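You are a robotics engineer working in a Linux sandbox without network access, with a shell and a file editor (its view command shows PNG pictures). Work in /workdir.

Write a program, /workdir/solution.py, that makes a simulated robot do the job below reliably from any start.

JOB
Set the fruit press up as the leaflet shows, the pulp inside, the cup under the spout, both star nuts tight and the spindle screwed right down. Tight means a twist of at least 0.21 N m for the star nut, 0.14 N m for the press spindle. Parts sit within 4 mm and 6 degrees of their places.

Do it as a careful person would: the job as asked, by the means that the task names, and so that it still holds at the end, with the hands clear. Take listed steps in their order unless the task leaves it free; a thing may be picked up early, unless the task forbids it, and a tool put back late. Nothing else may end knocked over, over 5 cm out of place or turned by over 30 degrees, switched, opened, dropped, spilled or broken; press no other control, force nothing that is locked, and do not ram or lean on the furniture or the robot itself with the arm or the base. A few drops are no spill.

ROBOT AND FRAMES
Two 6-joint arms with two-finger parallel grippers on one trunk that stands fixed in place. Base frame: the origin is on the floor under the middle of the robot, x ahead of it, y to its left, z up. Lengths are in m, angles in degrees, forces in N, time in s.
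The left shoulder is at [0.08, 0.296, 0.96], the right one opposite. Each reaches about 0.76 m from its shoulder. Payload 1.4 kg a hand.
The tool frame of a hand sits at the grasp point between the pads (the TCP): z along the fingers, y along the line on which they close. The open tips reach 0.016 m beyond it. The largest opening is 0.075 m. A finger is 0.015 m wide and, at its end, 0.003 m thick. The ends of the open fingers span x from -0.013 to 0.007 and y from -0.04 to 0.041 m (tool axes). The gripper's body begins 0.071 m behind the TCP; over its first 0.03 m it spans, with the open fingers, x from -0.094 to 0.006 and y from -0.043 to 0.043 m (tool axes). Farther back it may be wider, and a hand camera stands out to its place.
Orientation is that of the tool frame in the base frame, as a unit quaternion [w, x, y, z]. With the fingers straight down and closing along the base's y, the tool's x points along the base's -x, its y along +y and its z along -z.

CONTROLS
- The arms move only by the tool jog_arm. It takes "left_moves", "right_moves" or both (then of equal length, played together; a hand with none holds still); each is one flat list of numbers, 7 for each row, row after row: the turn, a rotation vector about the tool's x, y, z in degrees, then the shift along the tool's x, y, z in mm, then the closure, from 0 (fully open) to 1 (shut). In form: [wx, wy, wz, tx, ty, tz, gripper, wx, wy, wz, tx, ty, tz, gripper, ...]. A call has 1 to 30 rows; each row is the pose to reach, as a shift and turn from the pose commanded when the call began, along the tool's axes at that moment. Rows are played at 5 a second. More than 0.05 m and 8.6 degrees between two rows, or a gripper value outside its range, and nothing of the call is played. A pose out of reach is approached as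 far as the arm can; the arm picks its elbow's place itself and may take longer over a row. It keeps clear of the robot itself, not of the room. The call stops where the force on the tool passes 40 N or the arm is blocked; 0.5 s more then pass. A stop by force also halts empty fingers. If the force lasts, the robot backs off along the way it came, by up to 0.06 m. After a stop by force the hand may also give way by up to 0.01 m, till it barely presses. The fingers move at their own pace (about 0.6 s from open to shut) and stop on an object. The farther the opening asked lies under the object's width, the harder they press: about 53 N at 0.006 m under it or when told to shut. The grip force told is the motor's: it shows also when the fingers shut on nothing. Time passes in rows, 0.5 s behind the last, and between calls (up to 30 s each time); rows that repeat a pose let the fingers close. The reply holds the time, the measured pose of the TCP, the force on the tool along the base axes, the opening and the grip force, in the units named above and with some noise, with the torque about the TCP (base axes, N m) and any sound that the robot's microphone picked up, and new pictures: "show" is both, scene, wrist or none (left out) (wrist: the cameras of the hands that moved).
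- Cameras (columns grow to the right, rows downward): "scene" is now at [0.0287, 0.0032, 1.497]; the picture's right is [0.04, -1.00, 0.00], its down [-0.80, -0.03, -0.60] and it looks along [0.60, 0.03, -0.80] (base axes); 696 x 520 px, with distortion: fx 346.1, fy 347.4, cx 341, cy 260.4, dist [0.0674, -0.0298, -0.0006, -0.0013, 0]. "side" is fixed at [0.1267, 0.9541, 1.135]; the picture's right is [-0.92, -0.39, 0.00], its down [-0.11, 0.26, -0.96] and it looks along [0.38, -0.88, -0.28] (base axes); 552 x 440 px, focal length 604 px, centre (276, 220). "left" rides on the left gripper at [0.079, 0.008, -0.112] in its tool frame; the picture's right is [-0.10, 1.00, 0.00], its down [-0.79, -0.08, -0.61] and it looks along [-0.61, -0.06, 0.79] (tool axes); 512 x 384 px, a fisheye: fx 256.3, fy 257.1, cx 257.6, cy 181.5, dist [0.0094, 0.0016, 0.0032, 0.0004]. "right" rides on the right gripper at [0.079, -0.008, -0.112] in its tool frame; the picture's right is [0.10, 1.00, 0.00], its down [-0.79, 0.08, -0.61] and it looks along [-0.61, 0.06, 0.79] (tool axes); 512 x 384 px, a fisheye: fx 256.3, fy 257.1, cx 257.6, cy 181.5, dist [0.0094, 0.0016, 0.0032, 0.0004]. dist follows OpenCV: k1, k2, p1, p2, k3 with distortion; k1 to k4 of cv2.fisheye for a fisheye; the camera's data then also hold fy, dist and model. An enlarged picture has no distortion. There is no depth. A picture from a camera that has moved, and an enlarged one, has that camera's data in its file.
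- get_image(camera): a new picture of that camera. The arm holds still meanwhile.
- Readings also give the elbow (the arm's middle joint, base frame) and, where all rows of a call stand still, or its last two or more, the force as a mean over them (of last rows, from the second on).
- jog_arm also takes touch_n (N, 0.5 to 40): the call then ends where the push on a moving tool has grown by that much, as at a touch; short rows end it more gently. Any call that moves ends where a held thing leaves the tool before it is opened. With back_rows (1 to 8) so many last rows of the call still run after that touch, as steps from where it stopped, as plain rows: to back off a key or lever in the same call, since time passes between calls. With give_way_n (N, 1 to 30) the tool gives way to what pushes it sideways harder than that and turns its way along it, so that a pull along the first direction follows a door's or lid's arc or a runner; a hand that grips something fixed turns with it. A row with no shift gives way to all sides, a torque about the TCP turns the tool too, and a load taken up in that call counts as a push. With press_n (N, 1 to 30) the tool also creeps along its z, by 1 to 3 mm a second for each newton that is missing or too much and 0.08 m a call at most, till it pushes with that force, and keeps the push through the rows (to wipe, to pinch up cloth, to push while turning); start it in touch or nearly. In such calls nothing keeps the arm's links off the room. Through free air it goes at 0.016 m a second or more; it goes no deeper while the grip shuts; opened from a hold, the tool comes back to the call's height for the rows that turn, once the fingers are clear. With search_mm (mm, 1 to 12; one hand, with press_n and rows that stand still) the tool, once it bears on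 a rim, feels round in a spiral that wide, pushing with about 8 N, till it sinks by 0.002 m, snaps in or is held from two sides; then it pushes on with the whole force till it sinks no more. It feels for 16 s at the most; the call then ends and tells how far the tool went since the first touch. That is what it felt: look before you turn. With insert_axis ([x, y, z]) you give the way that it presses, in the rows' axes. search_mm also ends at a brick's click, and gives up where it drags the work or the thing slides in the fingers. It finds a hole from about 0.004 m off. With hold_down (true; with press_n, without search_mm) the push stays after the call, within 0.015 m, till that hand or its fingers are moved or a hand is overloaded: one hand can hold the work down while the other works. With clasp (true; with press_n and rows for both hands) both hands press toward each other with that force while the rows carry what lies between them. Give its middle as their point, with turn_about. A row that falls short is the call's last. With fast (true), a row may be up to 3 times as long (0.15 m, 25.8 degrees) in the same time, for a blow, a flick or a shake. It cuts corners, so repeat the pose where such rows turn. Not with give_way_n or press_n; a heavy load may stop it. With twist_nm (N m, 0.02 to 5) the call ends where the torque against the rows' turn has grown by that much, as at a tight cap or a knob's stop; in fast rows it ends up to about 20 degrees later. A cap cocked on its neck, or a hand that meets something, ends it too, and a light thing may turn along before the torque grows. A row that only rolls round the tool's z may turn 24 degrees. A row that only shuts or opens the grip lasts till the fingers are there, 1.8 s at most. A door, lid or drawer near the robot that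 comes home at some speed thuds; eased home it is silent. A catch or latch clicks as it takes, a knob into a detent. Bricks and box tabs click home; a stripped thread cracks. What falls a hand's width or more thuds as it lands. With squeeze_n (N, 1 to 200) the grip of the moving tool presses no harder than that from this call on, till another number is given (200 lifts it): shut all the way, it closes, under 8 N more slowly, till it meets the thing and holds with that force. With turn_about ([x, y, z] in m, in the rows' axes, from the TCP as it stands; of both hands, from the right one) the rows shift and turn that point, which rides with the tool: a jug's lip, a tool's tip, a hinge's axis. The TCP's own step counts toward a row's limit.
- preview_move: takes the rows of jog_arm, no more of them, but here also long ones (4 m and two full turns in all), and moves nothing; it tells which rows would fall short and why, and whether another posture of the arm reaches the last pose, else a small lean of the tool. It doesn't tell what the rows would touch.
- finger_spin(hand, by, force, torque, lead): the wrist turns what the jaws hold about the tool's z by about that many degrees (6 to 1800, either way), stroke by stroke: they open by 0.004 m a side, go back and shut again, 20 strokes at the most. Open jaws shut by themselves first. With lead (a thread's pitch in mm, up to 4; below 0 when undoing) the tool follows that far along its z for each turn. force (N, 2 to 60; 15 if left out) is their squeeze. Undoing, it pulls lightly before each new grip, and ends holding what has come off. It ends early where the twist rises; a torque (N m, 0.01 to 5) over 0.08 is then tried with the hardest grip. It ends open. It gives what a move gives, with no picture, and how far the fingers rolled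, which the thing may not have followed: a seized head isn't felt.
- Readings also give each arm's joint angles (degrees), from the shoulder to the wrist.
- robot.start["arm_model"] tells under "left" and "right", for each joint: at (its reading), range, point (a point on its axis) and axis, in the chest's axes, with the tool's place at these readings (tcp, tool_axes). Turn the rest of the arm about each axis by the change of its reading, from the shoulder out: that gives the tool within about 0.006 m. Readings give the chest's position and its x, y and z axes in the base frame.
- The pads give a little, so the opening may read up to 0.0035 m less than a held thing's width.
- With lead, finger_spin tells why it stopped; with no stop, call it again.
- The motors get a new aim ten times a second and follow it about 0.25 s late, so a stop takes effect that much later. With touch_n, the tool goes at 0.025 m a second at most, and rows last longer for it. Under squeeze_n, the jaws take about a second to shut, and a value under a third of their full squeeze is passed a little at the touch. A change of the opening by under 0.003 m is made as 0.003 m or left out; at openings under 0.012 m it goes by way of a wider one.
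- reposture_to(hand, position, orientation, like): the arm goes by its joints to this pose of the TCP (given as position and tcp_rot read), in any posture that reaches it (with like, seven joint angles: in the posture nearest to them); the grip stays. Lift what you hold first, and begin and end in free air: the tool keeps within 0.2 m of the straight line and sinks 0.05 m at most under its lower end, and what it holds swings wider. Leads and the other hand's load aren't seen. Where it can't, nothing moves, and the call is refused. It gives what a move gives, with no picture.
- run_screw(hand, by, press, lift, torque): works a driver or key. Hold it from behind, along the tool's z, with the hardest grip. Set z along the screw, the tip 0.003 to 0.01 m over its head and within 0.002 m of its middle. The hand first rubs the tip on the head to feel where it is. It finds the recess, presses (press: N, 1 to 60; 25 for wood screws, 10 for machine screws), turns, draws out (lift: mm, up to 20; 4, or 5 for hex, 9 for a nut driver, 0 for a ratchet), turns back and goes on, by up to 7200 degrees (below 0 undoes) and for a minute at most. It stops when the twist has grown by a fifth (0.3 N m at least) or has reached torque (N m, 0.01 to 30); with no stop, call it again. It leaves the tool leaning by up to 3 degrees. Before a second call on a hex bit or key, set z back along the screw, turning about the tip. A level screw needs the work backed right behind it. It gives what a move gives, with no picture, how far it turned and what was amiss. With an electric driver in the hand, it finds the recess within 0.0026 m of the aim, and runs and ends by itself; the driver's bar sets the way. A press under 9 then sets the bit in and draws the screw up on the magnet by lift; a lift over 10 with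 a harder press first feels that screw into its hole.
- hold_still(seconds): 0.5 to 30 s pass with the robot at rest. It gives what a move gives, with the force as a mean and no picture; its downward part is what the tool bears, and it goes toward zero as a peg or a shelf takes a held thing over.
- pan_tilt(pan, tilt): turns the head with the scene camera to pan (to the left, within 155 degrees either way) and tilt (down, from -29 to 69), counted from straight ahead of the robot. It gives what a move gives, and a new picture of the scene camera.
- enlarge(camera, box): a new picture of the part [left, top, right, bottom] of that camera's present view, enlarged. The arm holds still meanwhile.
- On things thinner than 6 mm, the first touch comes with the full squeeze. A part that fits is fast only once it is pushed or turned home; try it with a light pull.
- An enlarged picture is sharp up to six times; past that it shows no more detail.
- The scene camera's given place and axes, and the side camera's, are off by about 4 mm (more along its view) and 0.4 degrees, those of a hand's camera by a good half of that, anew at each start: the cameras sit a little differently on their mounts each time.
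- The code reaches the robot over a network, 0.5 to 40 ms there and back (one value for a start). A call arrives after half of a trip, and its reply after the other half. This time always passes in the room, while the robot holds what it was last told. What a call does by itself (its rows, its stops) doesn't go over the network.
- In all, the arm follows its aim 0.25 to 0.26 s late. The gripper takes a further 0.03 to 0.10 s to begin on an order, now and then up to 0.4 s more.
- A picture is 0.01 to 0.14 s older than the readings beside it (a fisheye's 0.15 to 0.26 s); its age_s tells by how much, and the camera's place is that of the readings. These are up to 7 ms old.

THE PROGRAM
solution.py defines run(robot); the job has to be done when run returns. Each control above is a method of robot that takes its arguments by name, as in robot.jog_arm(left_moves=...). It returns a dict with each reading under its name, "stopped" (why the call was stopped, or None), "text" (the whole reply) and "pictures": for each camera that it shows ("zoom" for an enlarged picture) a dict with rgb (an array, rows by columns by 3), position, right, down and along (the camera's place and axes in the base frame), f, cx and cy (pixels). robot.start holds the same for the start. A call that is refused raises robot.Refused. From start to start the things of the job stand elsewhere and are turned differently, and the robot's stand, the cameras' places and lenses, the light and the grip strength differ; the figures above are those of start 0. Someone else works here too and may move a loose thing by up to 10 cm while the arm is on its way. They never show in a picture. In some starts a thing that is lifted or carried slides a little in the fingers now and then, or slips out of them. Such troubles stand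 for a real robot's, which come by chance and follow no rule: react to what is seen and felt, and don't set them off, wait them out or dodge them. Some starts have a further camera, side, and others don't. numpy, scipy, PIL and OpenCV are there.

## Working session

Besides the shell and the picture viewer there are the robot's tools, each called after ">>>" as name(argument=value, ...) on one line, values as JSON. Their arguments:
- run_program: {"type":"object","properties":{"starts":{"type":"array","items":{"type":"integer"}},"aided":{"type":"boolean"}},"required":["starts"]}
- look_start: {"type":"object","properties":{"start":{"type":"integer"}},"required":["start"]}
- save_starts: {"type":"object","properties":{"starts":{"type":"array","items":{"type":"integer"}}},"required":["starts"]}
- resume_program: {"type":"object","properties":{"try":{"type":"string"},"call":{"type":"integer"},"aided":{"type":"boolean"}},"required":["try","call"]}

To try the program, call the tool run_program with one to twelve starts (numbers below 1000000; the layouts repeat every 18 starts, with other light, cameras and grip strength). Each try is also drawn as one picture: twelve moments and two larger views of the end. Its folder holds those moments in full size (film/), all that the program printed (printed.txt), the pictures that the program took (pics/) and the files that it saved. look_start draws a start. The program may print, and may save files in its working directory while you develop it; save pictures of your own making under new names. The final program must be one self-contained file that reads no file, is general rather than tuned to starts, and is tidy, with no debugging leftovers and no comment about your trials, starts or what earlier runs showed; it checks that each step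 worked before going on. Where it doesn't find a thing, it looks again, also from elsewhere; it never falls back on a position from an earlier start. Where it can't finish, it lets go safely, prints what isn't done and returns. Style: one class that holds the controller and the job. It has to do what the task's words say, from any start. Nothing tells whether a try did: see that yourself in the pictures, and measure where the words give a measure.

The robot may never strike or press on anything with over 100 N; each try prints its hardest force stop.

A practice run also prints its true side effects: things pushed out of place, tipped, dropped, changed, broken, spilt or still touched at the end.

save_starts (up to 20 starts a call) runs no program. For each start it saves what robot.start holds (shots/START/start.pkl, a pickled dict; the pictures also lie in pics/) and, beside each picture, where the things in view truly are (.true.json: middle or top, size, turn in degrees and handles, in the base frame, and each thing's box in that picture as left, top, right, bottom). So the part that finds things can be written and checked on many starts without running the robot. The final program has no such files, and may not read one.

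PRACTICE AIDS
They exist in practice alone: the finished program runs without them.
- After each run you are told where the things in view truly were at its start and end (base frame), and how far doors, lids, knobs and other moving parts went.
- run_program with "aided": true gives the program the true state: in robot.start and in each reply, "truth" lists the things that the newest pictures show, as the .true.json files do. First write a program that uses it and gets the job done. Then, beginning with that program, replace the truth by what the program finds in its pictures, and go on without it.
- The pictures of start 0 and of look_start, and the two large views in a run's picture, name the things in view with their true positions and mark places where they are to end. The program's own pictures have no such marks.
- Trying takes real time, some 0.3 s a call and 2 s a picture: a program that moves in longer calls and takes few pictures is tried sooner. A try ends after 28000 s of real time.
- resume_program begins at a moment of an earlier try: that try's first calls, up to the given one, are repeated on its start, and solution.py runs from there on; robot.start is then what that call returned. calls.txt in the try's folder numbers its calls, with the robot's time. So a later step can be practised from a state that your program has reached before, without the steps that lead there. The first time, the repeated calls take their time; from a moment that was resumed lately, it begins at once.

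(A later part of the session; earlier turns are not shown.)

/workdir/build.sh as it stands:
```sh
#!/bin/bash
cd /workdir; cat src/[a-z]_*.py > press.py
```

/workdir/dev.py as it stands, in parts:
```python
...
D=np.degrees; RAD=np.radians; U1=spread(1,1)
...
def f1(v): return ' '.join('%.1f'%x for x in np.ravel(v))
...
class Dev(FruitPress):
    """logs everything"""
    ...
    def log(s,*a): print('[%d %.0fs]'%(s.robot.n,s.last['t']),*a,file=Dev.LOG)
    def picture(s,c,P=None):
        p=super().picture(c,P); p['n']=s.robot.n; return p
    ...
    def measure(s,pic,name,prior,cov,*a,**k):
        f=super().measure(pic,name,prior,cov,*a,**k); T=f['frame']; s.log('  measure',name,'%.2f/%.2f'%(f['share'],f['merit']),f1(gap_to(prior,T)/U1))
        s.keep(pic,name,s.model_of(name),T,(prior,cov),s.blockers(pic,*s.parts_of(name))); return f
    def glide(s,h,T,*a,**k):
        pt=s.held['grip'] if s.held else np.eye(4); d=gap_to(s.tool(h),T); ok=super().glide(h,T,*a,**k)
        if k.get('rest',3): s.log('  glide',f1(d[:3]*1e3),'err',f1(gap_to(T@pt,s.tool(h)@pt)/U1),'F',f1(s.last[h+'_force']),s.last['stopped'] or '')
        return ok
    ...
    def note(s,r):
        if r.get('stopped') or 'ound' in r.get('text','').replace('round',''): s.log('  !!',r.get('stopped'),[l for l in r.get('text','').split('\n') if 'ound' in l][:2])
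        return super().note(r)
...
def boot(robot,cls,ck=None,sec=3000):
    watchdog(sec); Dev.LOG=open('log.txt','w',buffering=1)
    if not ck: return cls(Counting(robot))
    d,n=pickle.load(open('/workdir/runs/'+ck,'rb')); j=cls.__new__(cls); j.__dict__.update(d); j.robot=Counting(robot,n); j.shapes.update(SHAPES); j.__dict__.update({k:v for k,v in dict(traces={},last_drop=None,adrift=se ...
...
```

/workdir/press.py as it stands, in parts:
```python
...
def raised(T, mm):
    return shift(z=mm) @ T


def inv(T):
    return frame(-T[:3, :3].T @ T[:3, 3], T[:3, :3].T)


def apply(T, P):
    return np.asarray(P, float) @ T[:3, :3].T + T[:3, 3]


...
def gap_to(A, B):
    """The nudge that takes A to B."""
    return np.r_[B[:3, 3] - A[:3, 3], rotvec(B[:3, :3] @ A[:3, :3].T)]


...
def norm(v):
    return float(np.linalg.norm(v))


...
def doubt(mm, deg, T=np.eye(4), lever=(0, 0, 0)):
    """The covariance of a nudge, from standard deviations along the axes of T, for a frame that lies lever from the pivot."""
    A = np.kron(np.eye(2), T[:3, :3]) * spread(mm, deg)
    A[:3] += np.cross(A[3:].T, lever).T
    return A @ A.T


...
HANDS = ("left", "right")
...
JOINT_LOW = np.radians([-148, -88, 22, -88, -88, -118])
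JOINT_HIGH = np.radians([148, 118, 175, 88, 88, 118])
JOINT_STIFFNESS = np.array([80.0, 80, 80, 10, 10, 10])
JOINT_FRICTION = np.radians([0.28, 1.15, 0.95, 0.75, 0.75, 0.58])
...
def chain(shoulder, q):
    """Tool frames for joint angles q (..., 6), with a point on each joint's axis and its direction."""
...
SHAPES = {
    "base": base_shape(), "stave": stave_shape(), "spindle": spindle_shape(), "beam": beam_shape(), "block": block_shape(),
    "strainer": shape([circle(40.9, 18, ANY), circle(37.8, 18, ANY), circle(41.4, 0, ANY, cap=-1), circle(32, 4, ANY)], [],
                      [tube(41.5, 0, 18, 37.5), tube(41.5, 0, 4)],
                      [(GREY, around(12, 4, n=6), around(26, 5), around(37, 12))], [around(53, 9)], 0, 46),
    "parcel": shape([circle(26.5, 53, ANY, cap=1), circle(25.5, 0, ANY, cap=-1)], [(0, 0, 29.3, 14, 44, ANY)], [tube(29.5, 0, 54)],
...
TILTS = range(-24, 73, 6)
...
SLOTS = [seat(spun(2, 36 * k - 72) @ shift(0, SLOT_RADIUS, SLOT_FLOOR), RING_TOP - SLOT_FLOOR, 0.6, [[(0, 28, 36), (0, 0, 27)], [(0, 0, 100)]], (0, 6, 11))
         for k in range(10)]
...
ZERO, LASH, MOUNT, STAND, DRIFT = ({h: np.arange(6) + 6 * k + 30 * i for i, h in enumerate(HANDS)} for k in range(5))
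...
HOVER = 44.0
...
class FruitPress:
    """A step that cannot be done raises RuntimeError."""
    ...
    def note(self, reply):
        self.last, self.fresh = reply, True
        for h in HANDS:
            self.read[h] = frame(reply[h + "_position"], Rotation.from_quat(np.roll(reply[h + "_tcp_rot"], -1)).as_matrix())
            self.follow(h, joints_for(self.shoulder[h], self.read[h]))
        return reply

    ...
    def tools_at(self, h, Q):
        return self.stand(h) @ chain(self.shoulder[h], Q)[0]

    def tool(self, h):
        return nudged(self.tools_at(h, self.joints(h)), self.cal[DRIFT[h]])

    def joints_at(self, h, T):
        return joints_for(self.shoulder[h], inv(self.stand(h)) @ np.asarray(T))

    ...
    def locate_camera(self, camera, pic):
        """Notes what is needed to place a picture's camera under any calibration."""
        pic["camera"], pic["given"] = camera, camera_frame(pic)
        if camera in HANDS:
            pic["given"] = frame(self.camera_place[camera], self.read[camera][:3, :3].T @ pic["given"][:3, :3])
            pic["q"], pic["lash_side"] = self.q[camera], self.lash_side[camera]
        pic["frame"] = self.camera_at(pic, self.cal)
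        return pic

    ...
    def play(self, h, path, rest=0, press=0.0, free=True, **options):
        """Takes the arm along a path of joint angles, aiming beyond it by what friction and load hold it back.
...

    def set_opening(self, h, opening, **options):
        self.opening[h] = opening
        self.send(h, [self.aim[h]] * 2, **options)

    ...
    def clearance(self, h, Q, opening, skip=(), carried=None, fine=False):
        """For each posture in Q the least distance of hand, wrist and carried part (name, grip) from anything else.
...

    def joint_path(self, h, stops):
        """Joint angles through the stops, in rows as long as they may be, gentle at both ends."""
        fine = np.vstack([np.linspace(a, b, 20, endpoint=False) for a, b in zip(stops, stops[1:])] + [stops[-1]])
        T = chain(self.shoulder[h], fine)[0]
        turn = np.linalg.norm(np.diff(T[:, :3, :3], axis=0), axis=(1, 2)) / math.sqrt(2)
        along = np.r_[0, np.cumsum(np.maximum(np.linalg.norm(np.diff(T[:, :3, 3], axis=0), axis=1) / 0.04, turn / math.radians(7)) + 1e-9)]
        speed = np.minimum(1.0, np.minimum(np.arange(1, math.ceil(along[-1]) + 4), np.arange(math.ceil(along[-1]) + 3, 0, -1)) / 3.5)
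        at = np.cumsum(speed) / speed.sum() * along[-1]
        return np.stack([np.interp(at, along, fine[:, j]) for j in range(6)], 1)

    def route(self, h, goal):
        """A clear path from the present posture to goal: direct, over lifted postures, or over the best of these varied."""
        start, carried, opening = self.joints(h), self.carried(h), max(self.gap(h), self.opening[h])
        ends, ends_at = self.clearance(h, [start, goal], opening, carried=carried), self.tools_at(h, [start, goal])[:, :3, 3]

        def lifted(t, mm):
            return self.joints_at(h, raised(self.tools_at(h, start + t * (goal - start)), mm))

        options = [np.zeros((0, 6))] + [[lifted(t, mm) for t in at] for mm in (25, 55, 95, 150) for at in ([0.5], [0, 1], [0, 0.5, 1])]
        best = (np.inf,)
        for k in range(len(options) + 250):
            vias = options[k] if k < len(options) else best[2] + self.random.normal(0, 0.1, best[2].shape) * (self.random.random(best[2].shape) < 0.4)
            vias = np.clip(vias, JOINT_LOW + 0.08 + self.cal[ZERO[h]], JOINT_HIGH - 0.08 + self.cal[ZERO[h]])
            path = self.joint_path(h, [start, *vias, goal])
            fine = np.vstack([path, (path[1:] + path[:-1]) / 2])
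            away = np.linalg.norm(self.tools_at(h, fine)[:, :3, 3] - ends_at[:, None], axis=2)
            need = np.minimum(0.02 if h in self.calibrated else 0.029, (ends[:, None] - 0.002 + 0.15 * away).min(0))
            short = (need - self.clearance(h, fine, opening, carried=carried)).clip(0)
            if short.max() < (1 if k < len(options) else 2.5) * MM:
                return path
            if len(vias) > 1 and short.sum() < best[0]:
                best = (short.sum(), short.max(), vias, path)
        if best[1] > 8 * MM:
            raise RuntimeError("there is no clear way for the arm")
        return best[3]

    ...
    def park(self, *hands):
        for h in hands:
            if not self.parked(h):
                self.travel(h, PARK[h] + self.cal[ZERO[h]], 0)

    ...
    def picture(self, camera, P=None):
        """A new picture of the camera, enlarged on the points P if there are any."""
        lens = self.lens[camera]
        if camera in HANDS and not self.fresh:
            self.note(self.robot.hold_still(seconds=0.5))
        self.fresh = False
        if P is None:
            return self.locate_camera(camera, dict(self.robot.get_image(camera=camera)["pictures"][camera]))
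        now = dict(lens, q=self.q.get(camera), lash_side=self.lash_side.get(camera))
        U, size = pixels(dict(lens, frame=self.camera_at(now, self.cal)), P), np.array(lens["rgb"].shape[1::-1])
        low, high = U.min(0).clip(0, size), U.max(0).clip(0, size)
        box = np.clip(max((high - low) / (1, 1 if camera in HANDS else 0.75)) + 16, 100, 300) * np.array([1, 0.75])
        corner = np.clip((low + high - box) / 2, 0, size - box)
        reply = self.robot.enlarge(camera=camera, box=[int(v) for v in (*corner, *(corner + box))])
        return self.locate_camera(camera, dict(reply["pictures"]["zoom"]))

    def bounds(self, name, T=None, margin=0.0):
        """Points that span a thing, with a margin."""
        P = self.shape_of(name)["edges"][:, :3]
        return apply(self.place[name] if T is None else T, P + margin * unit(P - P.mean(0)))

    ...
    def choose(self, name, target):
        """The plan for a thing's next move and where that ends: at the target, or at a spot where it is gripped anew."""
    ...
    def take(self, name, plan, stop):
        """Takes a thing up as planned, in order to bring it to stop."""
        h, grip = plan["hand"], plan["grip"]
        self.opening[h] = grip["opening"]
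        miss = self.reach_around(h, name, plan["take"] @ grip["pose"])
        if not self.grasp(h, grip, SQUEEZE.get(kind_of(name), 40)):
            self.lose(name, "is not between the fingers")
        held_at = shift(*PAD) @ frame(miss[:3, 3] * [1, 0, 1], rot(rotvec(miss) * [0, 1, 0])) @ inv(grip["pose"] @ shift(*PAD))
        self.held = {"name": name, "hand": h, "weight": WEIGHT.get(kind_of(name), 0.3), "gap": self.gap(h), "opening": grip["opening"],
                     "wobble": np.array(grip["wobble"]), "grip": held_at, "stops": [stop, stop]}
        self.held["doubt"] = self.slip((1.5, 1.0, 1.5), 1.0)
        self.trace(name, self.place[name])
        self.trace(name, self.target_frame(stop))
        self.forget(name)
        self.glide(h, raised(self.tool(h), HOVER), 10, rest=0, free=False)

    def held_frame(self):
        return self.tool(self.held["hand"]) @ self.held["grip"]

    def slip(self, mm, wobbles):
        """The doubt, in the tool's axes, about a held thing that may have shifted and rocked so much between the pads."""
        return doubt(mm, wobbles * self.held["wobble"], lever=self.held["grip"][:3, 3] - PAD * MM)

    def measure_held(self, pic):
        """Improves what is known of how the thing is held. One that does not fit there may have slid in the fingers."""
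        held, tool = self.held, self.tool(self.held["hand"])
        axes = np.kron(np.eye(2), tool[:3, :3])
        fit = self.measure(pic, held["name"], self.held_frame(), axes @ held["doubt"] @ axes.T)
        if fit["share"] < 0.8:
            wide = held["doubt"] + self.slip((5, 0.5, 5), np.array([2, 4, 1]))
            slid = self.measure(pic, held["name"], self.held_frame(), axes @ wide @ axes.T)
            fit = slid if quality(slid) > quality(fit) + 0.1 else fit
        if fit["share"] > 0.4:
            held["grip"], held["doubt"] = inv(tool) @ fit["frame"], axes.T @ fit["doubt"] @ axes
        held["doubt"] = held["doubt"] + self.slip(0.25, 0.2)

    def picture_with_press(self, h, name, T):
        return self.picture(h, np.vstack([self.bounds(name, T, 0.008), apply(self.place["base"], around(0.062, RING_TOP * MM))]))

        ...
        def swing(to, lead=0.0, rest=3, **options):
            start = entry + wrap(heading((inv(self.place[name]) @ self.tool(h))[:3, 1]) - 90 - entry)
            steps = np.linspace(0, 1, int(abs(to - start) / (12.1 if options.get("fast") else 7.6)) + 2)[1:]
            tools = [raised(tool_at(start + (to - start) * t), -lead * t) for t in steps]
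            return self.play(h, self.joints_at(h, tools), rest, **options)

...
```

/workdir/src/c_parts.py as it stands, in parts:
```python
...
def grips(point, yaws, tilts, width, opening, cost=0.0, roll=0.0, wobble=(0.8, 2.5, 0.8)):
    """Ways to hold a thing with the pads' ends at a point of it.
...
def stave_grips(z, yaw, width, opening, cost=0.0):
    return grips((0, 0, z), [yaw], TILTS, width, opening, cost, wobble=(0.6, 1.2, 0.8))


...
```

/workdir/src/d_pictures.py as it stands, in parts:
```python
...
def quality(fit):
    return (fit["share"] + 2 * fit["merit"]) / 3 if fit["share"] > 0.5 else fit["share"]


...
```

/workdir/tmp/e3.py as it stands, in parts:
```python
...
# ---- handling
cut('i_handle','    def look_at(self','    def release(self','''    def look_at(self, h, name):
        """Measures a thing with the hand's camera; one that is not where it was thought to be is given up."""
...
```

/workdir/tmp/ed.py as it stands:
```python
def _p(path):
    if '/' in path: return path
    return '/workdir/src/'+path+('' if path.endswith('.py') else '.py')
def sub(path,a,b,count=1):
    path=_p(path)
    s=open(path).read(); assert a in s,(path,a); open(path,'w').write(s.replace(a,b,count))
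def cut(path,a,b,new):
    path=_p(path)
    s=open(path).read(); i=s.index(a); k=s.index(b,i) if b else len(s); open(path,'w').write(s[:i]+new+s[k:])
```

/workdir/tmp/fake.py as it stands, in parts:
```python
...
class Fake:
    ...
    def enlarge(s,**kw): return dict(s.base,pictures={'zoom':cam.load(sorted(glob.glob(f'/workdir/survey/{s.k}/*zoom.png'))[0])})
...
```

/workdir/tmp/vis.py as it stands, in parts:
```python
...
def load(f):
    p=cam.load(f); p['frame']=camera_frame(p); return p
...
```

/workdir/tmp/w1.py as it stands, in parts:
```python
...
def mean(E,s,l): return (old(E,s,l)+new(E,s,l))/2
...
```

View /workdir/tmp/m.png

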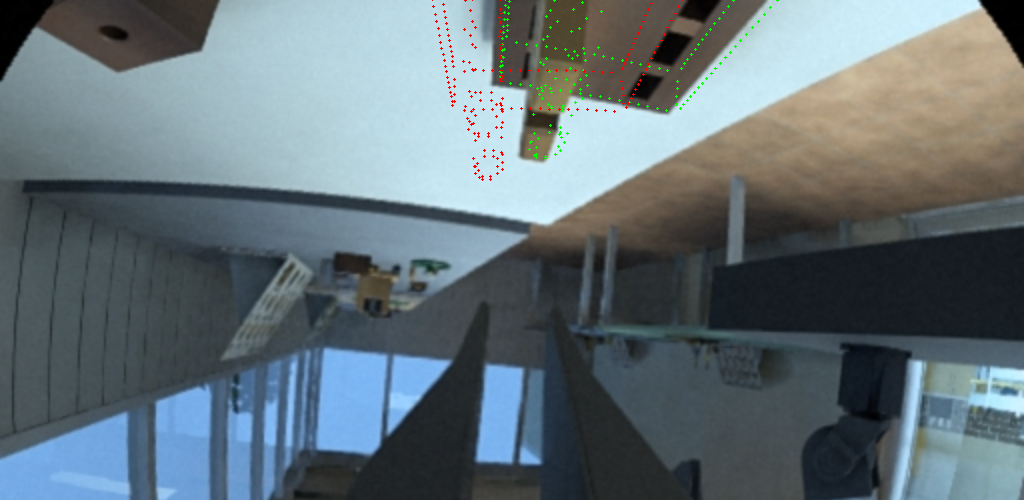

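```bash
cd /workdir && grep CHECKPOINT runs/024_start25/log.txt | tail -3; cat > tmp/q.py <<'E'
import sys; sys.path.insert(0,'/workdir')
from dev import *
Dev.LOG=open('/dev/null','w')
d,n=pickle.load(open('/workdir/runs/024_start25/ck/10.pkl','rb')); j=FruitPress.__new__(FruitPress); j.__dict__.update(d); j.shapes.update(SHAPES)
print(n,{h:D(j.cal[ZERO[h]]) for h in HANDS},{h:j.cal[STAND[h]]/U1 for h in HANDS},{h:j.cal[MOUNT[h]]/U1 for h in (*HANDS,'scene')})
plan,stop=j.choose('stave7',SLOTS[8]); h=plan['hand']; j.opening[h]=plan['grip']['opening']
goal=j.joints_at(h,raised(j.place['stave7']@plan['take']@plan['grip']['pose'],HOVER))
path=j.route(h,goal); c=j.clearance(h,path,30)
for q,cc,T in zip(path,c,j.tools_at(h,path)): print(f1(D(q-j.cal[ZERO[h]])),'| %.1f'%(cc*1e3),f1(T[:3,3]*1e3),'cam',f1(apply(inv(j.place['base'])@T,j.camera_place[h])*1e3))
E
timeout 100 python3 tmp/q.py
```

```text
[269 519s] CHECKPOINT 08 cpu 76
[377 682s] CHECKPOINT 09 cpu 89
[400 722s] CHECKPOINT 10 cpu 92
400 {'left': array([-0.06,  0.85,  0.06, -3.09,  1.6 ,  1.45]), 'right': array([ 0.69,  0.71,  0.24, -7.08, -0.52, -2.49])} {'left': array([ 0.81, -1.68, -0.45,  0.5 , -0.58,  0.  ]), 'right': array([-10.86,   0.58,   1.09,  -0.15,  -0.4 ,   0.  ])} {'left': array([ 2.26,  0.87, -6.2 , -0.26,  0.06, -0.03]), 'right': array([ 2.32, -2.31,  0.64, -0.12,  0.19,  0.06]), 'scene': array([-0.69, -5.82,  6.13,  0.19, -0.2 , -0.19])}
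-60.5 -15.5 108.5 79.3 0.9 -0.5 | 30.0 156.9 -486.5 1016.7 cam 438.6 294.9 370.0
-60.4 -14.1 104.0 79.6 0.9 -0.5 | 30.0 164.4 -499.5 1032.9 cam 433.4 304.4 381.1
-60.4 -12.0 97.1 80.2 0.9 -0.4 | 30.0 175.2 -518.1 1058.3 cam 425.9 318.0 398.2
-60.4 -9.6 88.8 80.9 0.9 -0.4 | 30.0 187.0 -538.1 1089.3 cam 417.7 332.9 418.7
-60.4 -7.0 80.2 81.6 0.9 -0.4 | 30.0 197.6 -556.4 1121.7 cam 410.1 346.6 439.8
-60.3 -4.3 71.2 82.4 0.9 -0.3 | 30.0 207.1 -572.5 1155.6 cam 403.3 358.9 461.4
-60.3 -1.5 61.8 83.2 0.9 -0.3 | 30.0 215.2 -586.3 1190.9 cam 397.2 369.9 483.2
-57.4 1.2 58.1 83.3 2.3 -1.7 | 30.0 238.7 -586.2 1196.4 cam 383.1 376.7 486.5
-53.4 3.7 56.8 83.2 4.2 -3.6 | 30.0 268.6 -578.9 1189.7 cam 364.5 381.1 482.0
-49.4 6.3 55.5 83.0 6.1 -5.5 | 30.0 298.3 -568.7 1182.5 cam 344.8 383.8 476.9
-45.4 8.8 54.1 82.9 8.0 -7.5 | 30.0 327.4 -555.4 1174.9 cam 323.9 384.6 471.1
-41.3 11.4 52.8 82.8 9.9 -9.4 | 30.0 355.8 -539.2 1166.8 cam 302.1 383.4 464.6
-37.3 13.9 51.5 82.6 11.8 -11.4 | 30.0 383.2 -520.1 1158.2 cam 279.6 380.0 457.5
-33.2 16.5 50.1 82.5 13.8 -13.3 | 30.0 409.2 -498.0 1149.2 cam 256.7 374.2 449.6
-29.2 19.1 48.8 82.4 15.7 -15.3 | 30.0 433.5 -473.2 1139.8 cam 233.5 365.9 441.1
-25.1 21.7 47.4 82.2 17.6 -17.2 | 30.0 455.8 -445.7 1129.9 cam 210.3 354.9 431.9
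-21.0 24.3 46.1 82.1 19.6 -19.2 | 30.0 475.9 -415.7 1119.6 cam 187.4 341.3 422.0
-16.9 26.9 44.7 81.9 21.6 -21.2 | 30.0 493.5 -383.3 1108.9 cam 165.2 324.9 411.4
-12.8 29.5 43.3 81.8 23.5 -23.2 | 30.0 508.1 -349.3 1097.9 cam 144.2 306.1 400.2
-8.8 32.0 42.0 81.7 25.4 -25.1 | 30.0 519.5 -314.0 1086.7 cam 124.7 285.0 388.6
-4.8 34.6 40.7 81.5 27.3 -27.0 | 30.0 527.8 -277.9 1075.3 cam 107.1 261.8 376.5
-0.9 37.1 39.4 81.4 29.2 -28.9 | 30.0 532.9 -241.2 1063.7 cam 91.6 236.8 364.0
3.0 39.5 38.1 81.3 31.0 -30.8 | 30.0 534.7 -204.3 1052.1 cam 78.2 210.2 351.2
6.8 41.9 36.9 81.1 32.8 -32.6 | 30.0 533.4 -167.4 1040.3 cam 67.2 182.2 338.0
10.6 44.3 35.6 81.0 34.6 -34.4 | 30.0 529.0 -130.8 1028.5 cam 58.7 153.0 324.6
14.3 46.7 34.4 80.9 36.4 -36.2 | 30.0 521.6 -94.7 1016.5 cam 52.6 122.9 310.8
18.0 49.1 33.1 80.8 38.2 -38.0 | 30.0 511.2 -59.3 1004.5 cam 49.2 92.0 296.7
21.7 51.4 31.9 80.6 39.9 -39.8 | 30.0 498.0 -25.0 992.4 cam 48.5 60.8 282.5
25.3 53.7 30.7 80.5 41.7 -41.5 | 30.0 482.1 8.2 980.3 cam 50.5 29.3 268.0
29.0 56.0 29.5 80.4 43.4 -43.3 | 30.0 463.5 40.0 968.1 cam 55.2 -2.3 253.3
32.5 58.3 28.3 80.3 45.1 -45.0 | 30.0 442.5 70.2 955.9 cam 62.6 -33.5 238.4
36.1 60.6 27.2 80.1 46.8 -46.7 | 30.0 419.2 98.6 943.7 cam 72.6 -64.2 223.4
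37.9 61.5 30.8 73.3 47.6 -47.5 | 30.0 417.6 120.3 923.1 cam 68.1 -86.8 198.9
37.9 61.3 38.3 61.2 47.6 -47.5 | 17.3 433.9 133.5 897.3 cam 52.0 -99.1 168.6
37.9 61.1 43.8 52.2 47.6 -47.5 | 13.7 443.6 141.4 879.1 cam 42.3 -106.6 146.9
37.9 61.0 46.7 47.4 47.6 -47.4 | 10.4 448.0 145.0 869.7 cam 37.8 -110.0 135.7
```

```bash
cd /workdir && cat > solution.py <<'E'
import sys; sys.path.insert(0,'/workdir')
from dev import *
def run(robot):
    j=boot(robot,Dev,'024_start25/ck/10.pkl',600)
    plan,stop=j.choose('stave7',SLOTS[8]); h=plan['hand']; j.opening[h]=plan['grip']['opening']
    goal=j.joints_at(h,raised(j.place['stave7']@plan['take']@plan['grip']['pose'],HOVER))
    j.park('left'); path=j.route(h,goal)
    def show(t): print(t,j.last['t'],f1(D(j.q[h])),'aim',f1(D(j.aim[h])),j.last[h+'_force'])
    j.play(h,path[:30],0); show('first')
    j.play(h,path[30:],0); show('second')
    for k in range(10):
        time.sleep(0.15)
        r=j.robot.get_image(camera='scene')
        if 'right_position' in r: j.note(r); show(k)
        else: print(list(r)); j.note(j.robot.hold_still(seconds=.5)); show(k)
E
```

```text
(no output)
```

>>> resume_program(try="024_start25", call=400)

```text
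start 25: the program ran to its end; ended at 750 s after 24 calls; force stops 0; side effects: none; picture: runs/026_start25/film.png
truly, at the start (base frame, m): press base middle [0.48, -0.101, 0.838], turned -89.0 degrees; oak stave middle [0.361, 0.206, 0.791], turned -77.0 degrees; oak stave middle [0.369, 0.171, 0.791], turned -77.0 degrees; oak stave middle [0.377, 0.136, 0.791], turned -77.0 degrees; oak stave middle [0.386, 0.101, 0.791], turned -77.0 degrees; oak stave middle [0.394, 0.066, 0.791], turned -77.0 degrees; oak stave middle [0.412, 0.218, 0.791], turned -77.0 degrees; oak stave middle [0.42, 0.183, 0.791], turned -77.0 degrees; oak stave middle [0.428, 0.148, 0.791], turned -77.0 degrees; oak stave middle [0.436, 0.113, 0.791], turned -77.0 degrees; oak stave middle [0.444, 0.078, 0.791], turned -77.0 degrees; strainer dish middle [0.509, -0.432, 0.749], turned -82.0 degrees; apple pulp parcel middle [0.565, 0.283, 0.767], turned 102.0 degrees; top hoop middle [0.593, -0.3, 0.748], turned -84.0 degrees; pressing plate middle [0.441, -0.283, 0.757], turned 84.0 degrees; cross beam middle [0.35, -0.34, 0.752], turned -91.0 degrees
truly, at the end (base frame, m): press base middle [0.48, -0.101, 0.838], turned -89.0 degrees; oak stave middle [0.509, -0.05, 0.837], turned 2.0 degrees; oak stave middle [0.51, -0.151, 0.837], turned -179.0 degrees; oak stave middle [0.54, -0.14, 0.837], turned -143.0 degrees; oak stave middle [0.539, -0.059, 0.837], turned -35.0 degrees; oak stave middle [0.558, -0.115, 0.837], turned -107.0 degrees; oak stave middle [0.481, -0.142, 0.837], turned -35.0 degrees; oak stave middle [0.462, -0.117, 0.837], turned -70.0 degrees; oak stave middle [0.435, 0.149, 0.791], turned -79.0 degrees; oak stave middle [0.442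, 0.114, 0.791], turned -79.0 degrees; oak stave middle [0.557, -0.084, 0.837], turned -71.0 degrees; strainer dish middle [0.51, -0.101, 0.801], turned -55.0 degrees; apple pulp parcel middle [0.509, -0.097, 0.823], turned 102.0 degrees; top hoop middle [0.593, -0.3, 0.748], turned -84.0 degrees; pressing plate middle [0.441, -0.283, 0.757], turned 84.0 degrees; cross beam middle [0.35, -0.34, 0.752], turned -91.0 degrees
first 736.9 29.5 57.5 26.5 82.0 43.1 -42.9 aim 29.3 57.2 28.6 79.2 44.3 -44.1 [-2.7, -1.5, -0.1]
second 738.6 38.4 58.2 45.4 49.2 47.6 -46.9 aim 38.3 59.1 47.8 46.2 48.1 -47.5 [-0.3, 0.0, 3.4]
['stopped', 'text', 'taken', 'pictures']
0 739.7 38.4 58.8 47.6 46.3 47.7 -47.1 aim 38.3 59.1 47.8 46.2 48.1 -47.5 [-14.1, -8.4, -2.4]
['stopped', 'text', 'taken', 'pictures']
1 740.9 38.4 58.9 46.8 46.5 47.6 -47.1 aim 38.3 59.1 47.8 46.2 48.1 -47.5 [-12.2, -8.1, -1.2]
['stopped', 'text', 'taken', 'pictures']
2 742.1 38.4 58.9 46.7 46.6 47.6 -47.1 aim 38.3 59.1 47.8 46.2 48.1 -47.5 [-12.0, -8.2, -0.3]
['stopped', 'text', 'taken', 'pictures']
3 743.2 38.4 58.8 47.1 46.2 47.6 -47.1 aim 38.3 59.1 47.8 46.2 48.1 -47.5 [-11.7, -8.1, -1.3]
['stopped', 'text', 'taken', 'pictures']
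4 744.4 38.4 58.8 47.0 46.3 47.6 -47.1 aim 38.3 59.1 47.8 46.2 48.1 -47.5 [-12.2, -7.0, -1.4]
['stopped', 'text', 'taken', 'pictures']
5 745.6 38.4 58.8 46.9 46.3 47.6 -47.1 aim 38.3 59.1 47.8 46.2 48.1 -47.5 [-11.1, -6.8, -1.9]
['stopped', 'text', 'taken', 'pictures']
6 746.7 38.4 58.8 46.9 46.3 47.6 -47.1 aim 38.3 59.1 47.8 46.2 48.1 -47.5 [-11.4, -6.2, -1.4]
['stopped', 'text', 'taken', 'pictures']
7 747.9 38.4 58.9 46.9 46.3 47.6 -47.1 aim 38.3 59.1 47.8 46.2 48.1 -47.5 [-10.6, -6.7, -0.9]
['stopped', 'text', 'taken', 'pictures']
8 749.1 38.4 58.9 46.7 46.4 47.7 -47.1 aim 38.3 59.1 47.8 46.2 48.1 -47.5 [-11.0, -6.3, -0.4]
['stopped', 'text', 'taken', 'pictures']
9 750.2 38.4 58.9 46.7 46.4 47.7 -47.1 aim 38.3 59.1 47.8 46.2 48.1 -47.5 [-9.4, -6.1, -1.0]
```

```bash
cd /workdir && cat > solution.py <<'E'
import sys; sys.path.insert(0,'/workdir')
from dev import *
def run(robot):
    j=boot(robot,Dev,'024_start25/ck/10.pkl',600)
    plan,stop=j.choose('stave7',SLOTS[8]); h=plan['hand']; j.opening[h]=plan['grip']['opening']
    goal=j.joints_at(h,raised(j.place['stave7']@plan['take']@plan['grip']['pose'],HOVER))
    j.park('left'); path=j.route(h,goal)
    def show(t): print(t,j.last['t'],f1(D(j.q[h])),'aim',f1(D(j.aim[h])),j.last[h+'_force'])
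    j.play(h,path,4); show('there')
    j.robot.enlarge(camera='side',box=[200,120,360,280])
    j.robot.get_image(camera='right')
    j.note(j.robot.hold_still(seconds=1)); show('held')
    j.robot.enlarge(camera='side',box=[200,120,360,280])
    j.robot.enlarge(camera='scene',box=[270,170,420,320])
E
```

```text
(no output)
```

>>> resume_program(try="024_start25", call=400)

```text
start 25: the program ran to its end; ended at 741 s after 9 calls; force stops 0; side effects: none; picture: runs/027_start25/film.png
truly, at the start (base frame, m): press base middle [0.48, -0.101, 0.838], turned -89.0 degrees; oak stave middle [0.361, 0.206, 0.791], turned -77.0 degrees; oak stave middle [0.369, 0.171, 0.791], turned -77.0 degrees; oak stave middle [0.377, 0.136, 0.791], turned -77.0 degrees; oak stave middle [0.386, 0.101, 0.791], turned -77.0 degrees; oak stave middle [0.394, 0.066, 0.791], turned -77.0 degrees; oak stave middle [0.412, 0.218, 0.791], turned -77.0 degrees; oak stave middle [0.42, 0.183, 0.791], turned -77.0 degrees; oak stave middle [0.428, 0.148, 0.791], turned -77.0 degrees; oak stave middle [0.436, 0.113, 0.791], turned -77.0 degrees; oak stave middle [0.444, 0.078, 0.791], turned -77.0 degrees; strainer dish middle [0.509, -0.432, 0.749], turned -82.0 degrees; apple pulp parcel middle [0.565, 0.283, 0.767], turned 102.0 degrees; top hoop middle [0.593, -0.3, 0.748], turned -84.0 degrees; pressing plate middle [0.441, -0.283, 0.757], turned 84.0 degrees; cross beam middle [0.35, -0.34, 0.752], turned -91.0 degrees
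truly, at the end (base frame, m): press base middle [0.48, -0.101, 0.838], turned -89.0 degrees; oak stave middle [0.509, -0.05, 0.837], turned 2.0 degrees; oak stave middle [0.51, -0.151, 0.837], turned -179.0 degrees; oak stave middle [0.54, -0.14, 0.837], turned -143.0 degrees; oak stave middle [0.539, -0.059, 0.837], turned -35.0 degrees; oak stave middle [0.558, -0.115, 0.837], turned -107.0 degrees; oak stave middle [0.481, -0.142, 0.837], turned -35.0 degrees; oak stave middle [0.462, -0.117, 0.837], turned -70.0 degrees; oak stave middle [0.435, 0.149, 0.791], turned -79.0 degrees; oak stave middle [0.442, 0.114, 0.791], turned -79.0 degrees; oak stave middle [0.557, -0.084, 0.837], turned -71.0 degrees; strainer dish middle [0.51, -0.101, 0.801], turned -55.0 degrees; apple pulp parcel middle [0.509, -0.097, 0.823], turned 102.0 degrees; top hoop middle [0.593, -0.3, 0.748], turned -84.0 degrees; pressing plate middle [0.441, -0.283, 0.757], turned 84.0 degrees; cross beam middle [0.35, -0.34, 0.752], turned -91.0 degrees
there 739.2 38.3 57.9 47.8 45.4 47.5 -46.9 aim 38.3 59.1 47.8 46.2 48.1 -47.5 [-14.2, -8.1, -1.8]
held 740.7 38.3 58.5 47.6 46.0 47.6 -46.9 aim 38.3 59.1 47.8 46.2 48.1 -47.5 [-12.1, -7.1, -1.1]
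```

```bash
cd /workdir && d=$(ls -d runs/*start25 | tail -1) && python3 -c "
import cv2,numpy as np,glob
fs=sorted(glob.glob('$d/pics/*.png'))
print(fs)
ims=[cv2.resize(cv2.imread(f),(560,560)) for f in fs[-4:]]
cv2.imwrite('tmp/m.png',np.vstack([np.hstack(ims[:2]),np.hstack(ims[2:])]))"
```

```text
['runs/027_start25/pics/446_zoom.png', 'runs/027_start25/pics/451_zoom.png', 'runs/027_start25/pics/452_right.png', 'runs/027_start25/pics/454_zoom.png', 'runs/027_start25/pics/455_zoom.png']
```

View /workdir/tmp/m.png

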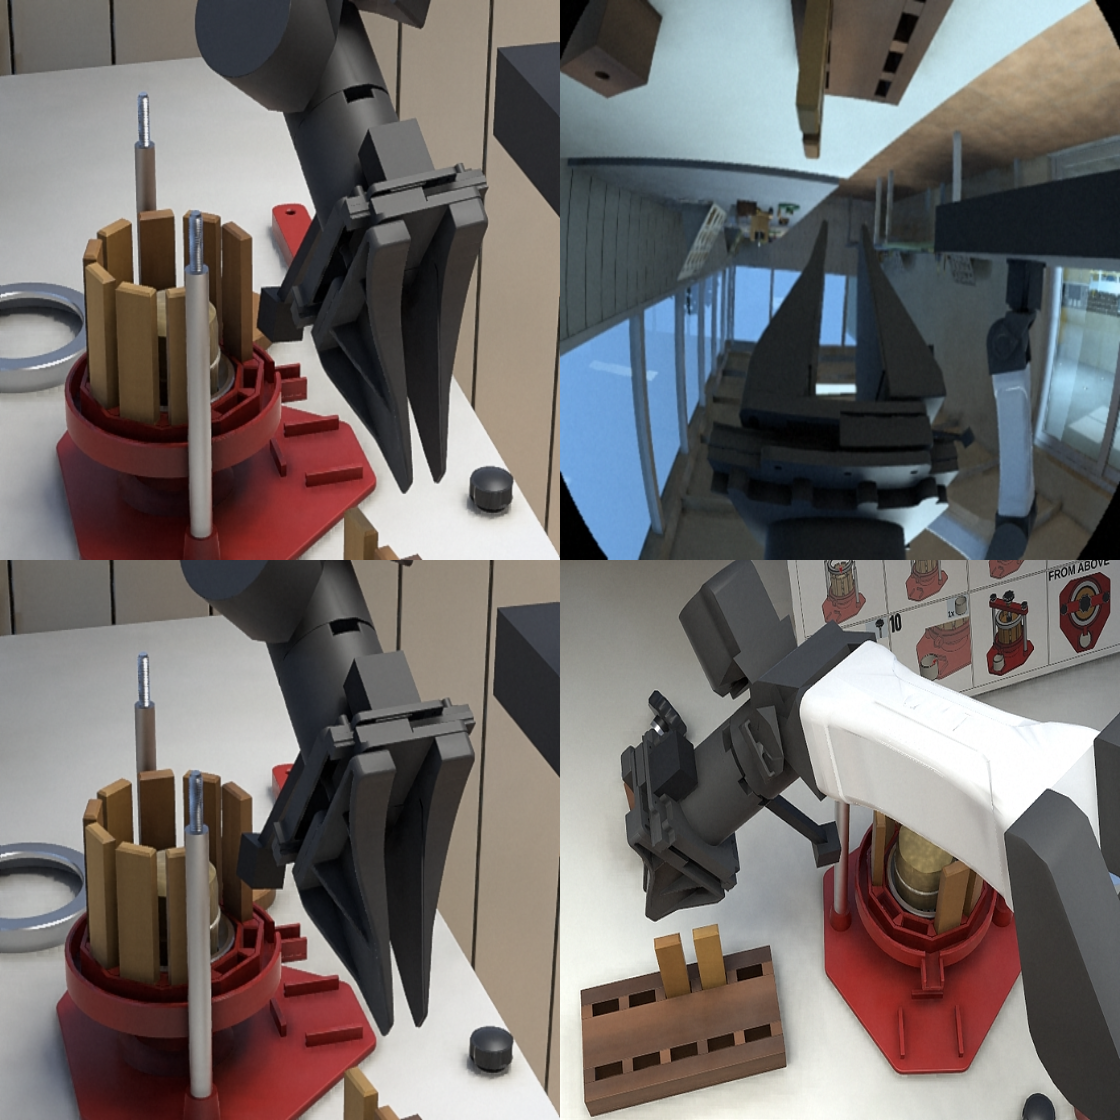

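```bash
cd /workdir && cat > solution.py <<'E'
import sys; sys.path.insert(0,'/workdir')
from dev import *
def run(robot):
    j=boot(robot,Dev,'024_start25/ck/10.pkl',900)
    plan,stop=j.choose('stave7',SLOTS[8]); h=plan['hand']; j.opening[h]=plan['grip']['opening']
    goal=j.joints_at(h,raised(j.place['stave7']@plan['take']@plan['grip']['pose'],HOVER))
    j.park('left'); path=j.route(h,goal)
    def show(t,n=4):
        Q=[D(j.q[h])]; F=[j.last[h+'_force']]
        for k in range(n): j.note(j.robot.hold_still(seconds=.5)); Q.append(D(j.q[h])); F.append(j.last[h+'_force'])
        print(t,'q',f1(np.mean(Q,0)),'ptp',np.ptp(Q,axis=0),'F',f1(np.mean(F,0)))
    j.play(h,path[:32],4); show('via')
    for n in (20,8,4):
        j.play(h,np.linspace(path[31],goal,n+1)[1:],4); show(f'steps {n}')
        j.play(h,np.linspace(goal,path[31],15)[1:],4); show('back')
    j.play(h,path[32:],4); show('orig')
    j.glide(h,raised(j.tool(h),5)); show('up5')
    j.glide(h,raised(j.tool(h),25)); show('up25')
    j.glide(h,raised(j.tool(h),-30)); show('down')
    j.glide(h,raised(j.tool(h),-15)); show('down more')
E
```

```text
(no output)
```

>>> resume_program(try="024_start25", call=400)

```text
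start 25: the program ran to its end; ended at 818 s after 63 calls; force stops 0; side effects: none; picture: runs/028_start25/film.png
truly, at the start (base frame, m): press base middle [0.48, -0.101, 0.838], turned -89.0 degrees; oak stave middle [0.361, 0.206, 0.791], turned -77.0 degrees; oak stave middle [0.369, 0.171, 0.791], turned -77.0 degrees; oak stave middle [0.377, 0.136, 0.791], turned -77.0 degrees; oak stave middle [0.386, 0.101, 0.791], turned -77.0 degrees; oak stave middle [0.394, 0.066, 0.791], turned -77.0 degrees; oak stave middle [0.412, 0.218, 0.791], turned -77.0 degrees; oak stave middle [0.42, 0.183, 0.791], turned -77.0 degrees; oak stave middle [0.428, 0.148, 0.791], turned -77.0 degrees; oak stave middle [0.436, 0.113, 0.791], turned -77.0 degrees; oak stave middle [0.444, 0.078, 0.791], turned -77.0 degrees; strainer dish middle [0.509, -0.432, 0.749], turned -82.0 degrees; apple pulp parcel middle [0.565, 0.283, 0.767], turned 102.0 degrees; top hoop middle [0.593, -0.3, 0.748], turned -84.0 degrees; pressing plate middle [0.441, -0.283, 0.757], turned 84.0 degrees; cross beam middle [0.35, -0.34, 0.752], turned -91.0 degrees
truly, at the end (base frame, m): press base middle [0.48, -0.101, 0.838], turned -89.0 degrees; oak stave middle [0.509, -0.05, 0.837], turned 2.0 degrees; oak stave middle [0.51, -0.151, 0.837], turned -179.0 degrees; oak stave middle [0.54, -0.14, 0.837], turned -143.0 degrees; oak stave middle [0.539, -0.059, 0.837], turned -35.0 degrees; oak stave middle [0.558, -0.115, 0.837], turned -107.0 degrees; oak stave middle [0.481, -0.142, 0.837], turned -35.0 degrees; oak stave middle [0.462, -0.117, 0.837], turned -70.0 degrees; oak stave middle [0.435, 0.149, 0.791], turned -78.0 degrees; oak stave middle [0.442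, 0.114, 0.791], turned -79.0 degrees; oak stave middle [0.557, -0.084, 0.837], turned -71.0 degrees; strainer dish middle [0.51, -0.101, 0.801], turned -55.0 degrees; apple pulp parcel middle [0.509, -0.097, 0.823], turned 102.0 degrees; top hoop middle [0.593, -0.3, 0.748], turned -84.0 degrees; pressing plate middle [0.441, -0.283, 0.757], turned 84.0 degrees; cross beam middle [0.35, -0.34, 0.752], turned -91.0 degrees
via q 36.6 66.4 18.5 83.5 46.7 -47.0 ptp [0.04 3.65 6.94 3.78 0.06 0.28] F 3.5 2.9 -0.6
steps 20 q 37.6 61.2 48.5 46.5 47.7 -47.8 ptp [0.04 0.04 0.1  0.05 0.06 0.15] F -10.6 -7.6 -0.4
back q 36.0 60.3 25.0 81.2 46.8 -46.5 ptp [0.06 0.68 1.31 0.87 0.18 0.23] F 7.8 5.1 1.2
steps 8 q 37.9 61.0 49.2 46.7 47.6 -47.6 ptp [0.03 0.05 0.59 0.12 0.02 0.08] F -10.6 -7.4 -0.4
back q 36.1 58.8 27.9 80.2 46.8 -46.8 ptp [0.04 1.28 1.51 1.46 0.07 0.17] F -2.3 -0.9 -2.3
steps 4 q 38.1 61.7 48.5 47.0 47.7 -47.5 ptp [0.04 0.34 0.33 0.76 0.01 0.11] F -10.5 -6.8 -0.2
back q 35.9 60.0 24.7 81.8 46.8 -46.8 ptp [0.05 0.16 0.46 0.23 0.14 0.15] F 4.7 3.2 2.3
orig q 38.2 58.9 48.3 45.7 47.4 -46.8 ptp [0.03 0.14 0.73 0.22 0.03 0.1 ] F -12.6 -7.1 -1.2
up5 q 38.1 58.8 47.6 46.1 47.4 -46.7 ptp [0.04 0.23 0.6  0.39 0.06 0.07] F -4.7 -2.6 -3.3
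up25 q 38.0 59.9 42.3 51.1 47.4 -46.7 ptp [0.03 0.22 0.42 0.35 0.02 0.11] F -4.0 -1.9 -4.1
down q 38.2 60.2 48.1 44.6 47.3 -46.7 ptp [0.03 0.23 0.39 0.32 0.01 0.07] F -0.1 -0.4 2.7
down more q 38.2 60.8 50.3 41.7 47.3 -46.6 ptp [0.01 0.15 0.28 0.27 0.   0.06] F 1.1 0.2 3.2
```

```bash
cd /workdir && cat > tmp/e.py <<'E'
import sys; sys.path.insert(0,'/workdir/tmp')
from ed import *
cut('f_core','    def joint_path(','    def route(','''    def joint_path(self, h, stops):
        """Joint angles through the stops, in rows as long as they may be. It eases in and out at each, or the arm would swing."""
        rows = []
        for a, b in zip(stops, stops[1:]):
            T = chain(self.shoulder[h], np.linspace(a, b, 11))[0]
            way, turn = np.linalg.norm(np.diff(T[:, :3, 3], axis=0), axis=1), np.linalg.norm(np.diff(T[:, :3, :3], axis=0), axis=(1, 2))
            n = math.ceil(max(way.sum() / 0.04, math.degrees(turn.sum() / math.sqrt(2)) / 7, np.degrees(np.abs(b - a) / JOINT_STEP).max())) + 3
            speed = np.minimum(3.5, np.minimum(np.arange(1, n + 1), np.arange(n, 0, -1)))
            rows.append(a + np.outer(np.cumsum(speed) / speed.sum(), b - a))
        return np.vstack(rows)

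''')
sub('b_z_arm','JOINT_STIFFNESS =','JOINT_STEP = np.array([6.0, 4, 4.5, 6, 7, 8])\nJOINT_STIFFNESS =')
sub('f_core','''            vias = np.clip(vias, JOINT_LOW + 0.08 + self.cal[ZERO[h]], JOINT_HIGH - 0.08 + self.cal[ZERO[h]])
''','''            vias = np.clip(vias, JOINT_LOW + [0.08, 0.08, 0.2, 0.08, 0.08, 0.08] + self.cal[ZERO[h]], JOINT_HIGH - 0.08 + self.cal[ZERO[h]])
''')
sub('f_core','''    def set_opening(''','''    def come_to_rest(self, h):
        """Waits until the arm has stopped swinging."""
        for _ in range(12):
            before = self.q[h]
            self.note(self.robot.hold_still(seconds=0.5))
            if np.abs(self.q[h] - before).max() < math.radians(0.15):
                break

    def set_opening(''')
sub('g_see','''        if camera in HANDS and not self.fresh:
            self.note(self.robot.hold_still(seconds=0.5))
        self.fresh = False
''','''        if camera in HANDS:
            self.come_to_rest(camera)
''')
sub('f_core','self.last, self.fresh = reply, True','self.last = reply')
# in-hand measuring
sub('c_parts','''    return grips((0, 0, z), [yaw], TILTS, width, opening, cost, wobble=(0.6, 1.2, 0.8))''','''    return grips((0, 0, z), [yaw], TILTS, width, opening, cost, wobble=(0.6, 1.2, 0.8) if yaw else (0.35, 1.2, 0.35))''')
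cut('i_handle','    def measure_held(','    def picture_with_press','''    def measure_held(self, pic):
        """Improves what is known of how the thing is held. One that does not fit there may have slid in the fingers."""
        held, tool = self.held, self.tool(self.held["hand"])
        axes = np.kron(np.eye(2), tool[:3, :3])
        fit = self.measure(pic, held["name"], self.held_frame(), axes @ held["doubt"] @ axes.T)
        if fit["share"] < 0.85:
            wide = held["doubt"] + self.slip((5, 0.5, 5), np.array([1, 4, 1]))
            slid = self.measure(pic, held["name"], self.held_frame(), axes @ wide @ axes.T)
            fit = slid if quality(slid) > quality(fit) + 0.1 else fit
        if fit["share"] > max(0.4, held["share"] - 0.15):
            held["grip"], held["doubt"], held["share"] = inv(tool) @ fit["frame"], axes.T @ fit["doubt"] @ axes, fit["share"]
        held["doubt"], held["share"] = held["doubt"] + self.slip(0.25, 0.2), held["share"] - 0.08

''')
sub('i_handle','"stops": [stop, stop]}','"share": 0.0, "stops": [stop, stop]}')
E
python3 tmp/e.py && grep -n "fresh" src/* ; ./build.sh; cat >> dev.py <<'E'
def _rest(s,h):
    n=s.robot.n; q=s.q[h]; FruitPress.come_to_rest(s,h)
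    if s.robot.n>n+1: s.log('  rest',s.robot.n-n,f1(D(s.q[h]-q)),'q',f1(D(q)))
Dev.come_to_rest=_rest
E
cat > solution.py <<'E'
import sys; sys.path.insert(0,'/workdir')
from dev import *
def run(robot):
    j=boot(robot,Dev,'024_start25/ck/10.pkl',900)
    plan,stop=j.choose('stave7',SLOTS[8]); h=plan['hand']; j.opening[h]=plan['grip']['opening']
    goal=j.joints_at(h,raised(j.place['stave7']@plan['take']@plan['grip']['pose'],HOVER))
    j.park('left'); path=j.route(h,goal); print(len(path))
    def look(t,n=5):
        for k in range(n):
            c=j.robot.n; pic=j.picture(h,j.bounds('rack')); f=j.measure(pic,'rack',j.place['rack'],doubt(8,1))
            print(t,j.robot.n-c,f1(D(j.q[h])),'%.2f'%f['share'],f1(gap_to(j.place['rack'],f['frame'])/U1))
    j.play(h,path,2); look('new')
    via=RAD([36.1,60.6,27.2,80.1,46.8,-46.7])+j.cal[ZERO[h]]
    j.play(h,np.linspace(goal,via,5)[1:],0); j.play(h,np.linspace(via,goal,4)[1:],2); look('rough',7)
E
```

```text
(no output)
```

>>> resume_program(try="024_start25", call=400)

```text
start 25: the program ran to its end; ended at 763 s after 33 calls; force stops 0; side effects: none; picture: runs/029_start25/film.png
truly, at the start (base frame, m): press base middle [0.48, -0.101, 0.838], turned -89.0 degrees; oak stave middle [0.361, 0.206, 0.791], turned -77.0 degrees; oak stave middle [0.369, 0.171, 0.791], turned -77.0 degrees; oak stave middle [0.377, 0.136, 0.791], turned -77.0 degrees; oak stave middle [0.386, 0.101, 0.791], turned -77.0 degrees; oak stave middle [0.394, 0.066, 0.791], turned -77.0 degrees; oak stave middle [0.412, 0.218, 0.791], turned -77.0 degrees; oak stave middle [0.42, 0.183, 0.791], turned -77.0 degrees; oak stave middle [0.428, 0.148, 0.791], turned -77.0 degrees; oak stave middle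 [0.436, 0.113, 0.791], turned -77.0 degrees; oak stave middle [0.444, 0.078, 0.791], turned -77.0 degrees; strainer dish middle [0.509, -0.432, 0.749], turned -82.0 degrees; apple pulp parcel middle [0.565, 0.283, 0.767], turned 102.0 degrees; top hoop middle [0.593, -0.3, 0.748], turned -84.0 degrees; pressing plate middle [0.441, -0.283, 0.757], turned 84.0 degrees; cross beam middle [0.35, -0.34, 0.752], turned -91.0 degrees
truly, at the end (base frame, m): press base middle [0.48, -0.101, 0.838], turned -89.0 degrees; oak stave middle [0.509, -0.05, 0.837], turned 2.0 degrees; oak stave middle [0.51, -0.151, 0.837], turned -179.0 degrees; oak stave middle [0.54, -0.14, 0.837], turned -143.0 degrees; oak stave middle [0.539, -0.059, 0.837], turned -35.0 degrees; oak stave middle [0.558, -0.115, 0.837], turned -107.0 degrees; oak stave middle [0.481, -0.142, 0.837], turned -35.0 degrees; oak stave middle [0.462, -0.117, 0.837], turned -70.0 degrees; oak stave middle [0.434, 0.149, 0.791], turned -79.0 degrees; oak stave middle [0.442, 0.114, 0.791], turned -79.0 degrees; oak stave middle [0.557, -0.084, 0.837], turned -71.0 degrees; strainer dish middle [0.51, -0.101, 0.801], turned -55.0 degrees; apple pulp parcel middle [0.509, -0.097, 0.823], turned 102.0 degrees; top hoop middle [0.593, -0.3, 0.748], turned -84.0 degrees; pressing plate middle [0.441, -0.283, 0.757], turned 84.0 degrees; cross beam middle [0.35, -0.34, 0.752], turned -91.0 degrees
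51
new 3 38.1 58.1 48.6 47.1 48.1 -46.8 0.92 2.6 3.0 0.9 0.6 -0.1 -0.3
new 2 38.1 58.1 48.6 47.1 48.1 -46.8 0.93 2.5 3.0 0.9 0.6 -0.1 -0.3
new 2 38.1 58.1 48.4 47.2 48.1 -46.8 0.93 2.7 3.0 1.0 0.6 -0.1 -0.3
new 2 38.1 58.1 48.4 47.2 48.1 -46.8 0.93 2.6 2.9 1.0 0.6 -0.1 -0.3
new 2 38.1 58.2 48.3 47.3 48.1 -46.9 0.91 2.9 3.0 1.0 0.6 -0.1 -0.3
rough 3 38.0 60.8 49.3 45.3 47.5 -47.4 0.93 1.7 3.3 0.7 0.4 0.1 -0.3
rough 2 38.0 60.7 49.3 45.3 47.5 -47.4 0.92 1.6 3.3 0.8 0.4 0.1 -0.3
rough 2 38.0 60.8 49.2 45.3 47.5 -47.4 0.94 1.5 3.3 0.8 0.4 0.1 -0.3
rough 2 38.0 60.8 49.2 45.3 47.5 -47.4 0.93 1.6 3.2 0.8 0.4 0.0 -0.3
rough 2 38.0 60.8 49.2 45.3 47.5 -47.4 0.95 1.6 3.2 0.8 0.4 0.1 -0.3
rough 3 38.1 60.7 49.5 45.0 47.5 -47.4 0.89 1.5 3.3 0.8 0.4 0.0 -0.3
rough 2 38.1 60.7 49.4 45.1 47.5 -47.4 0.93 1.6 3.3 0.8 0.4 0.0 -0.3
```

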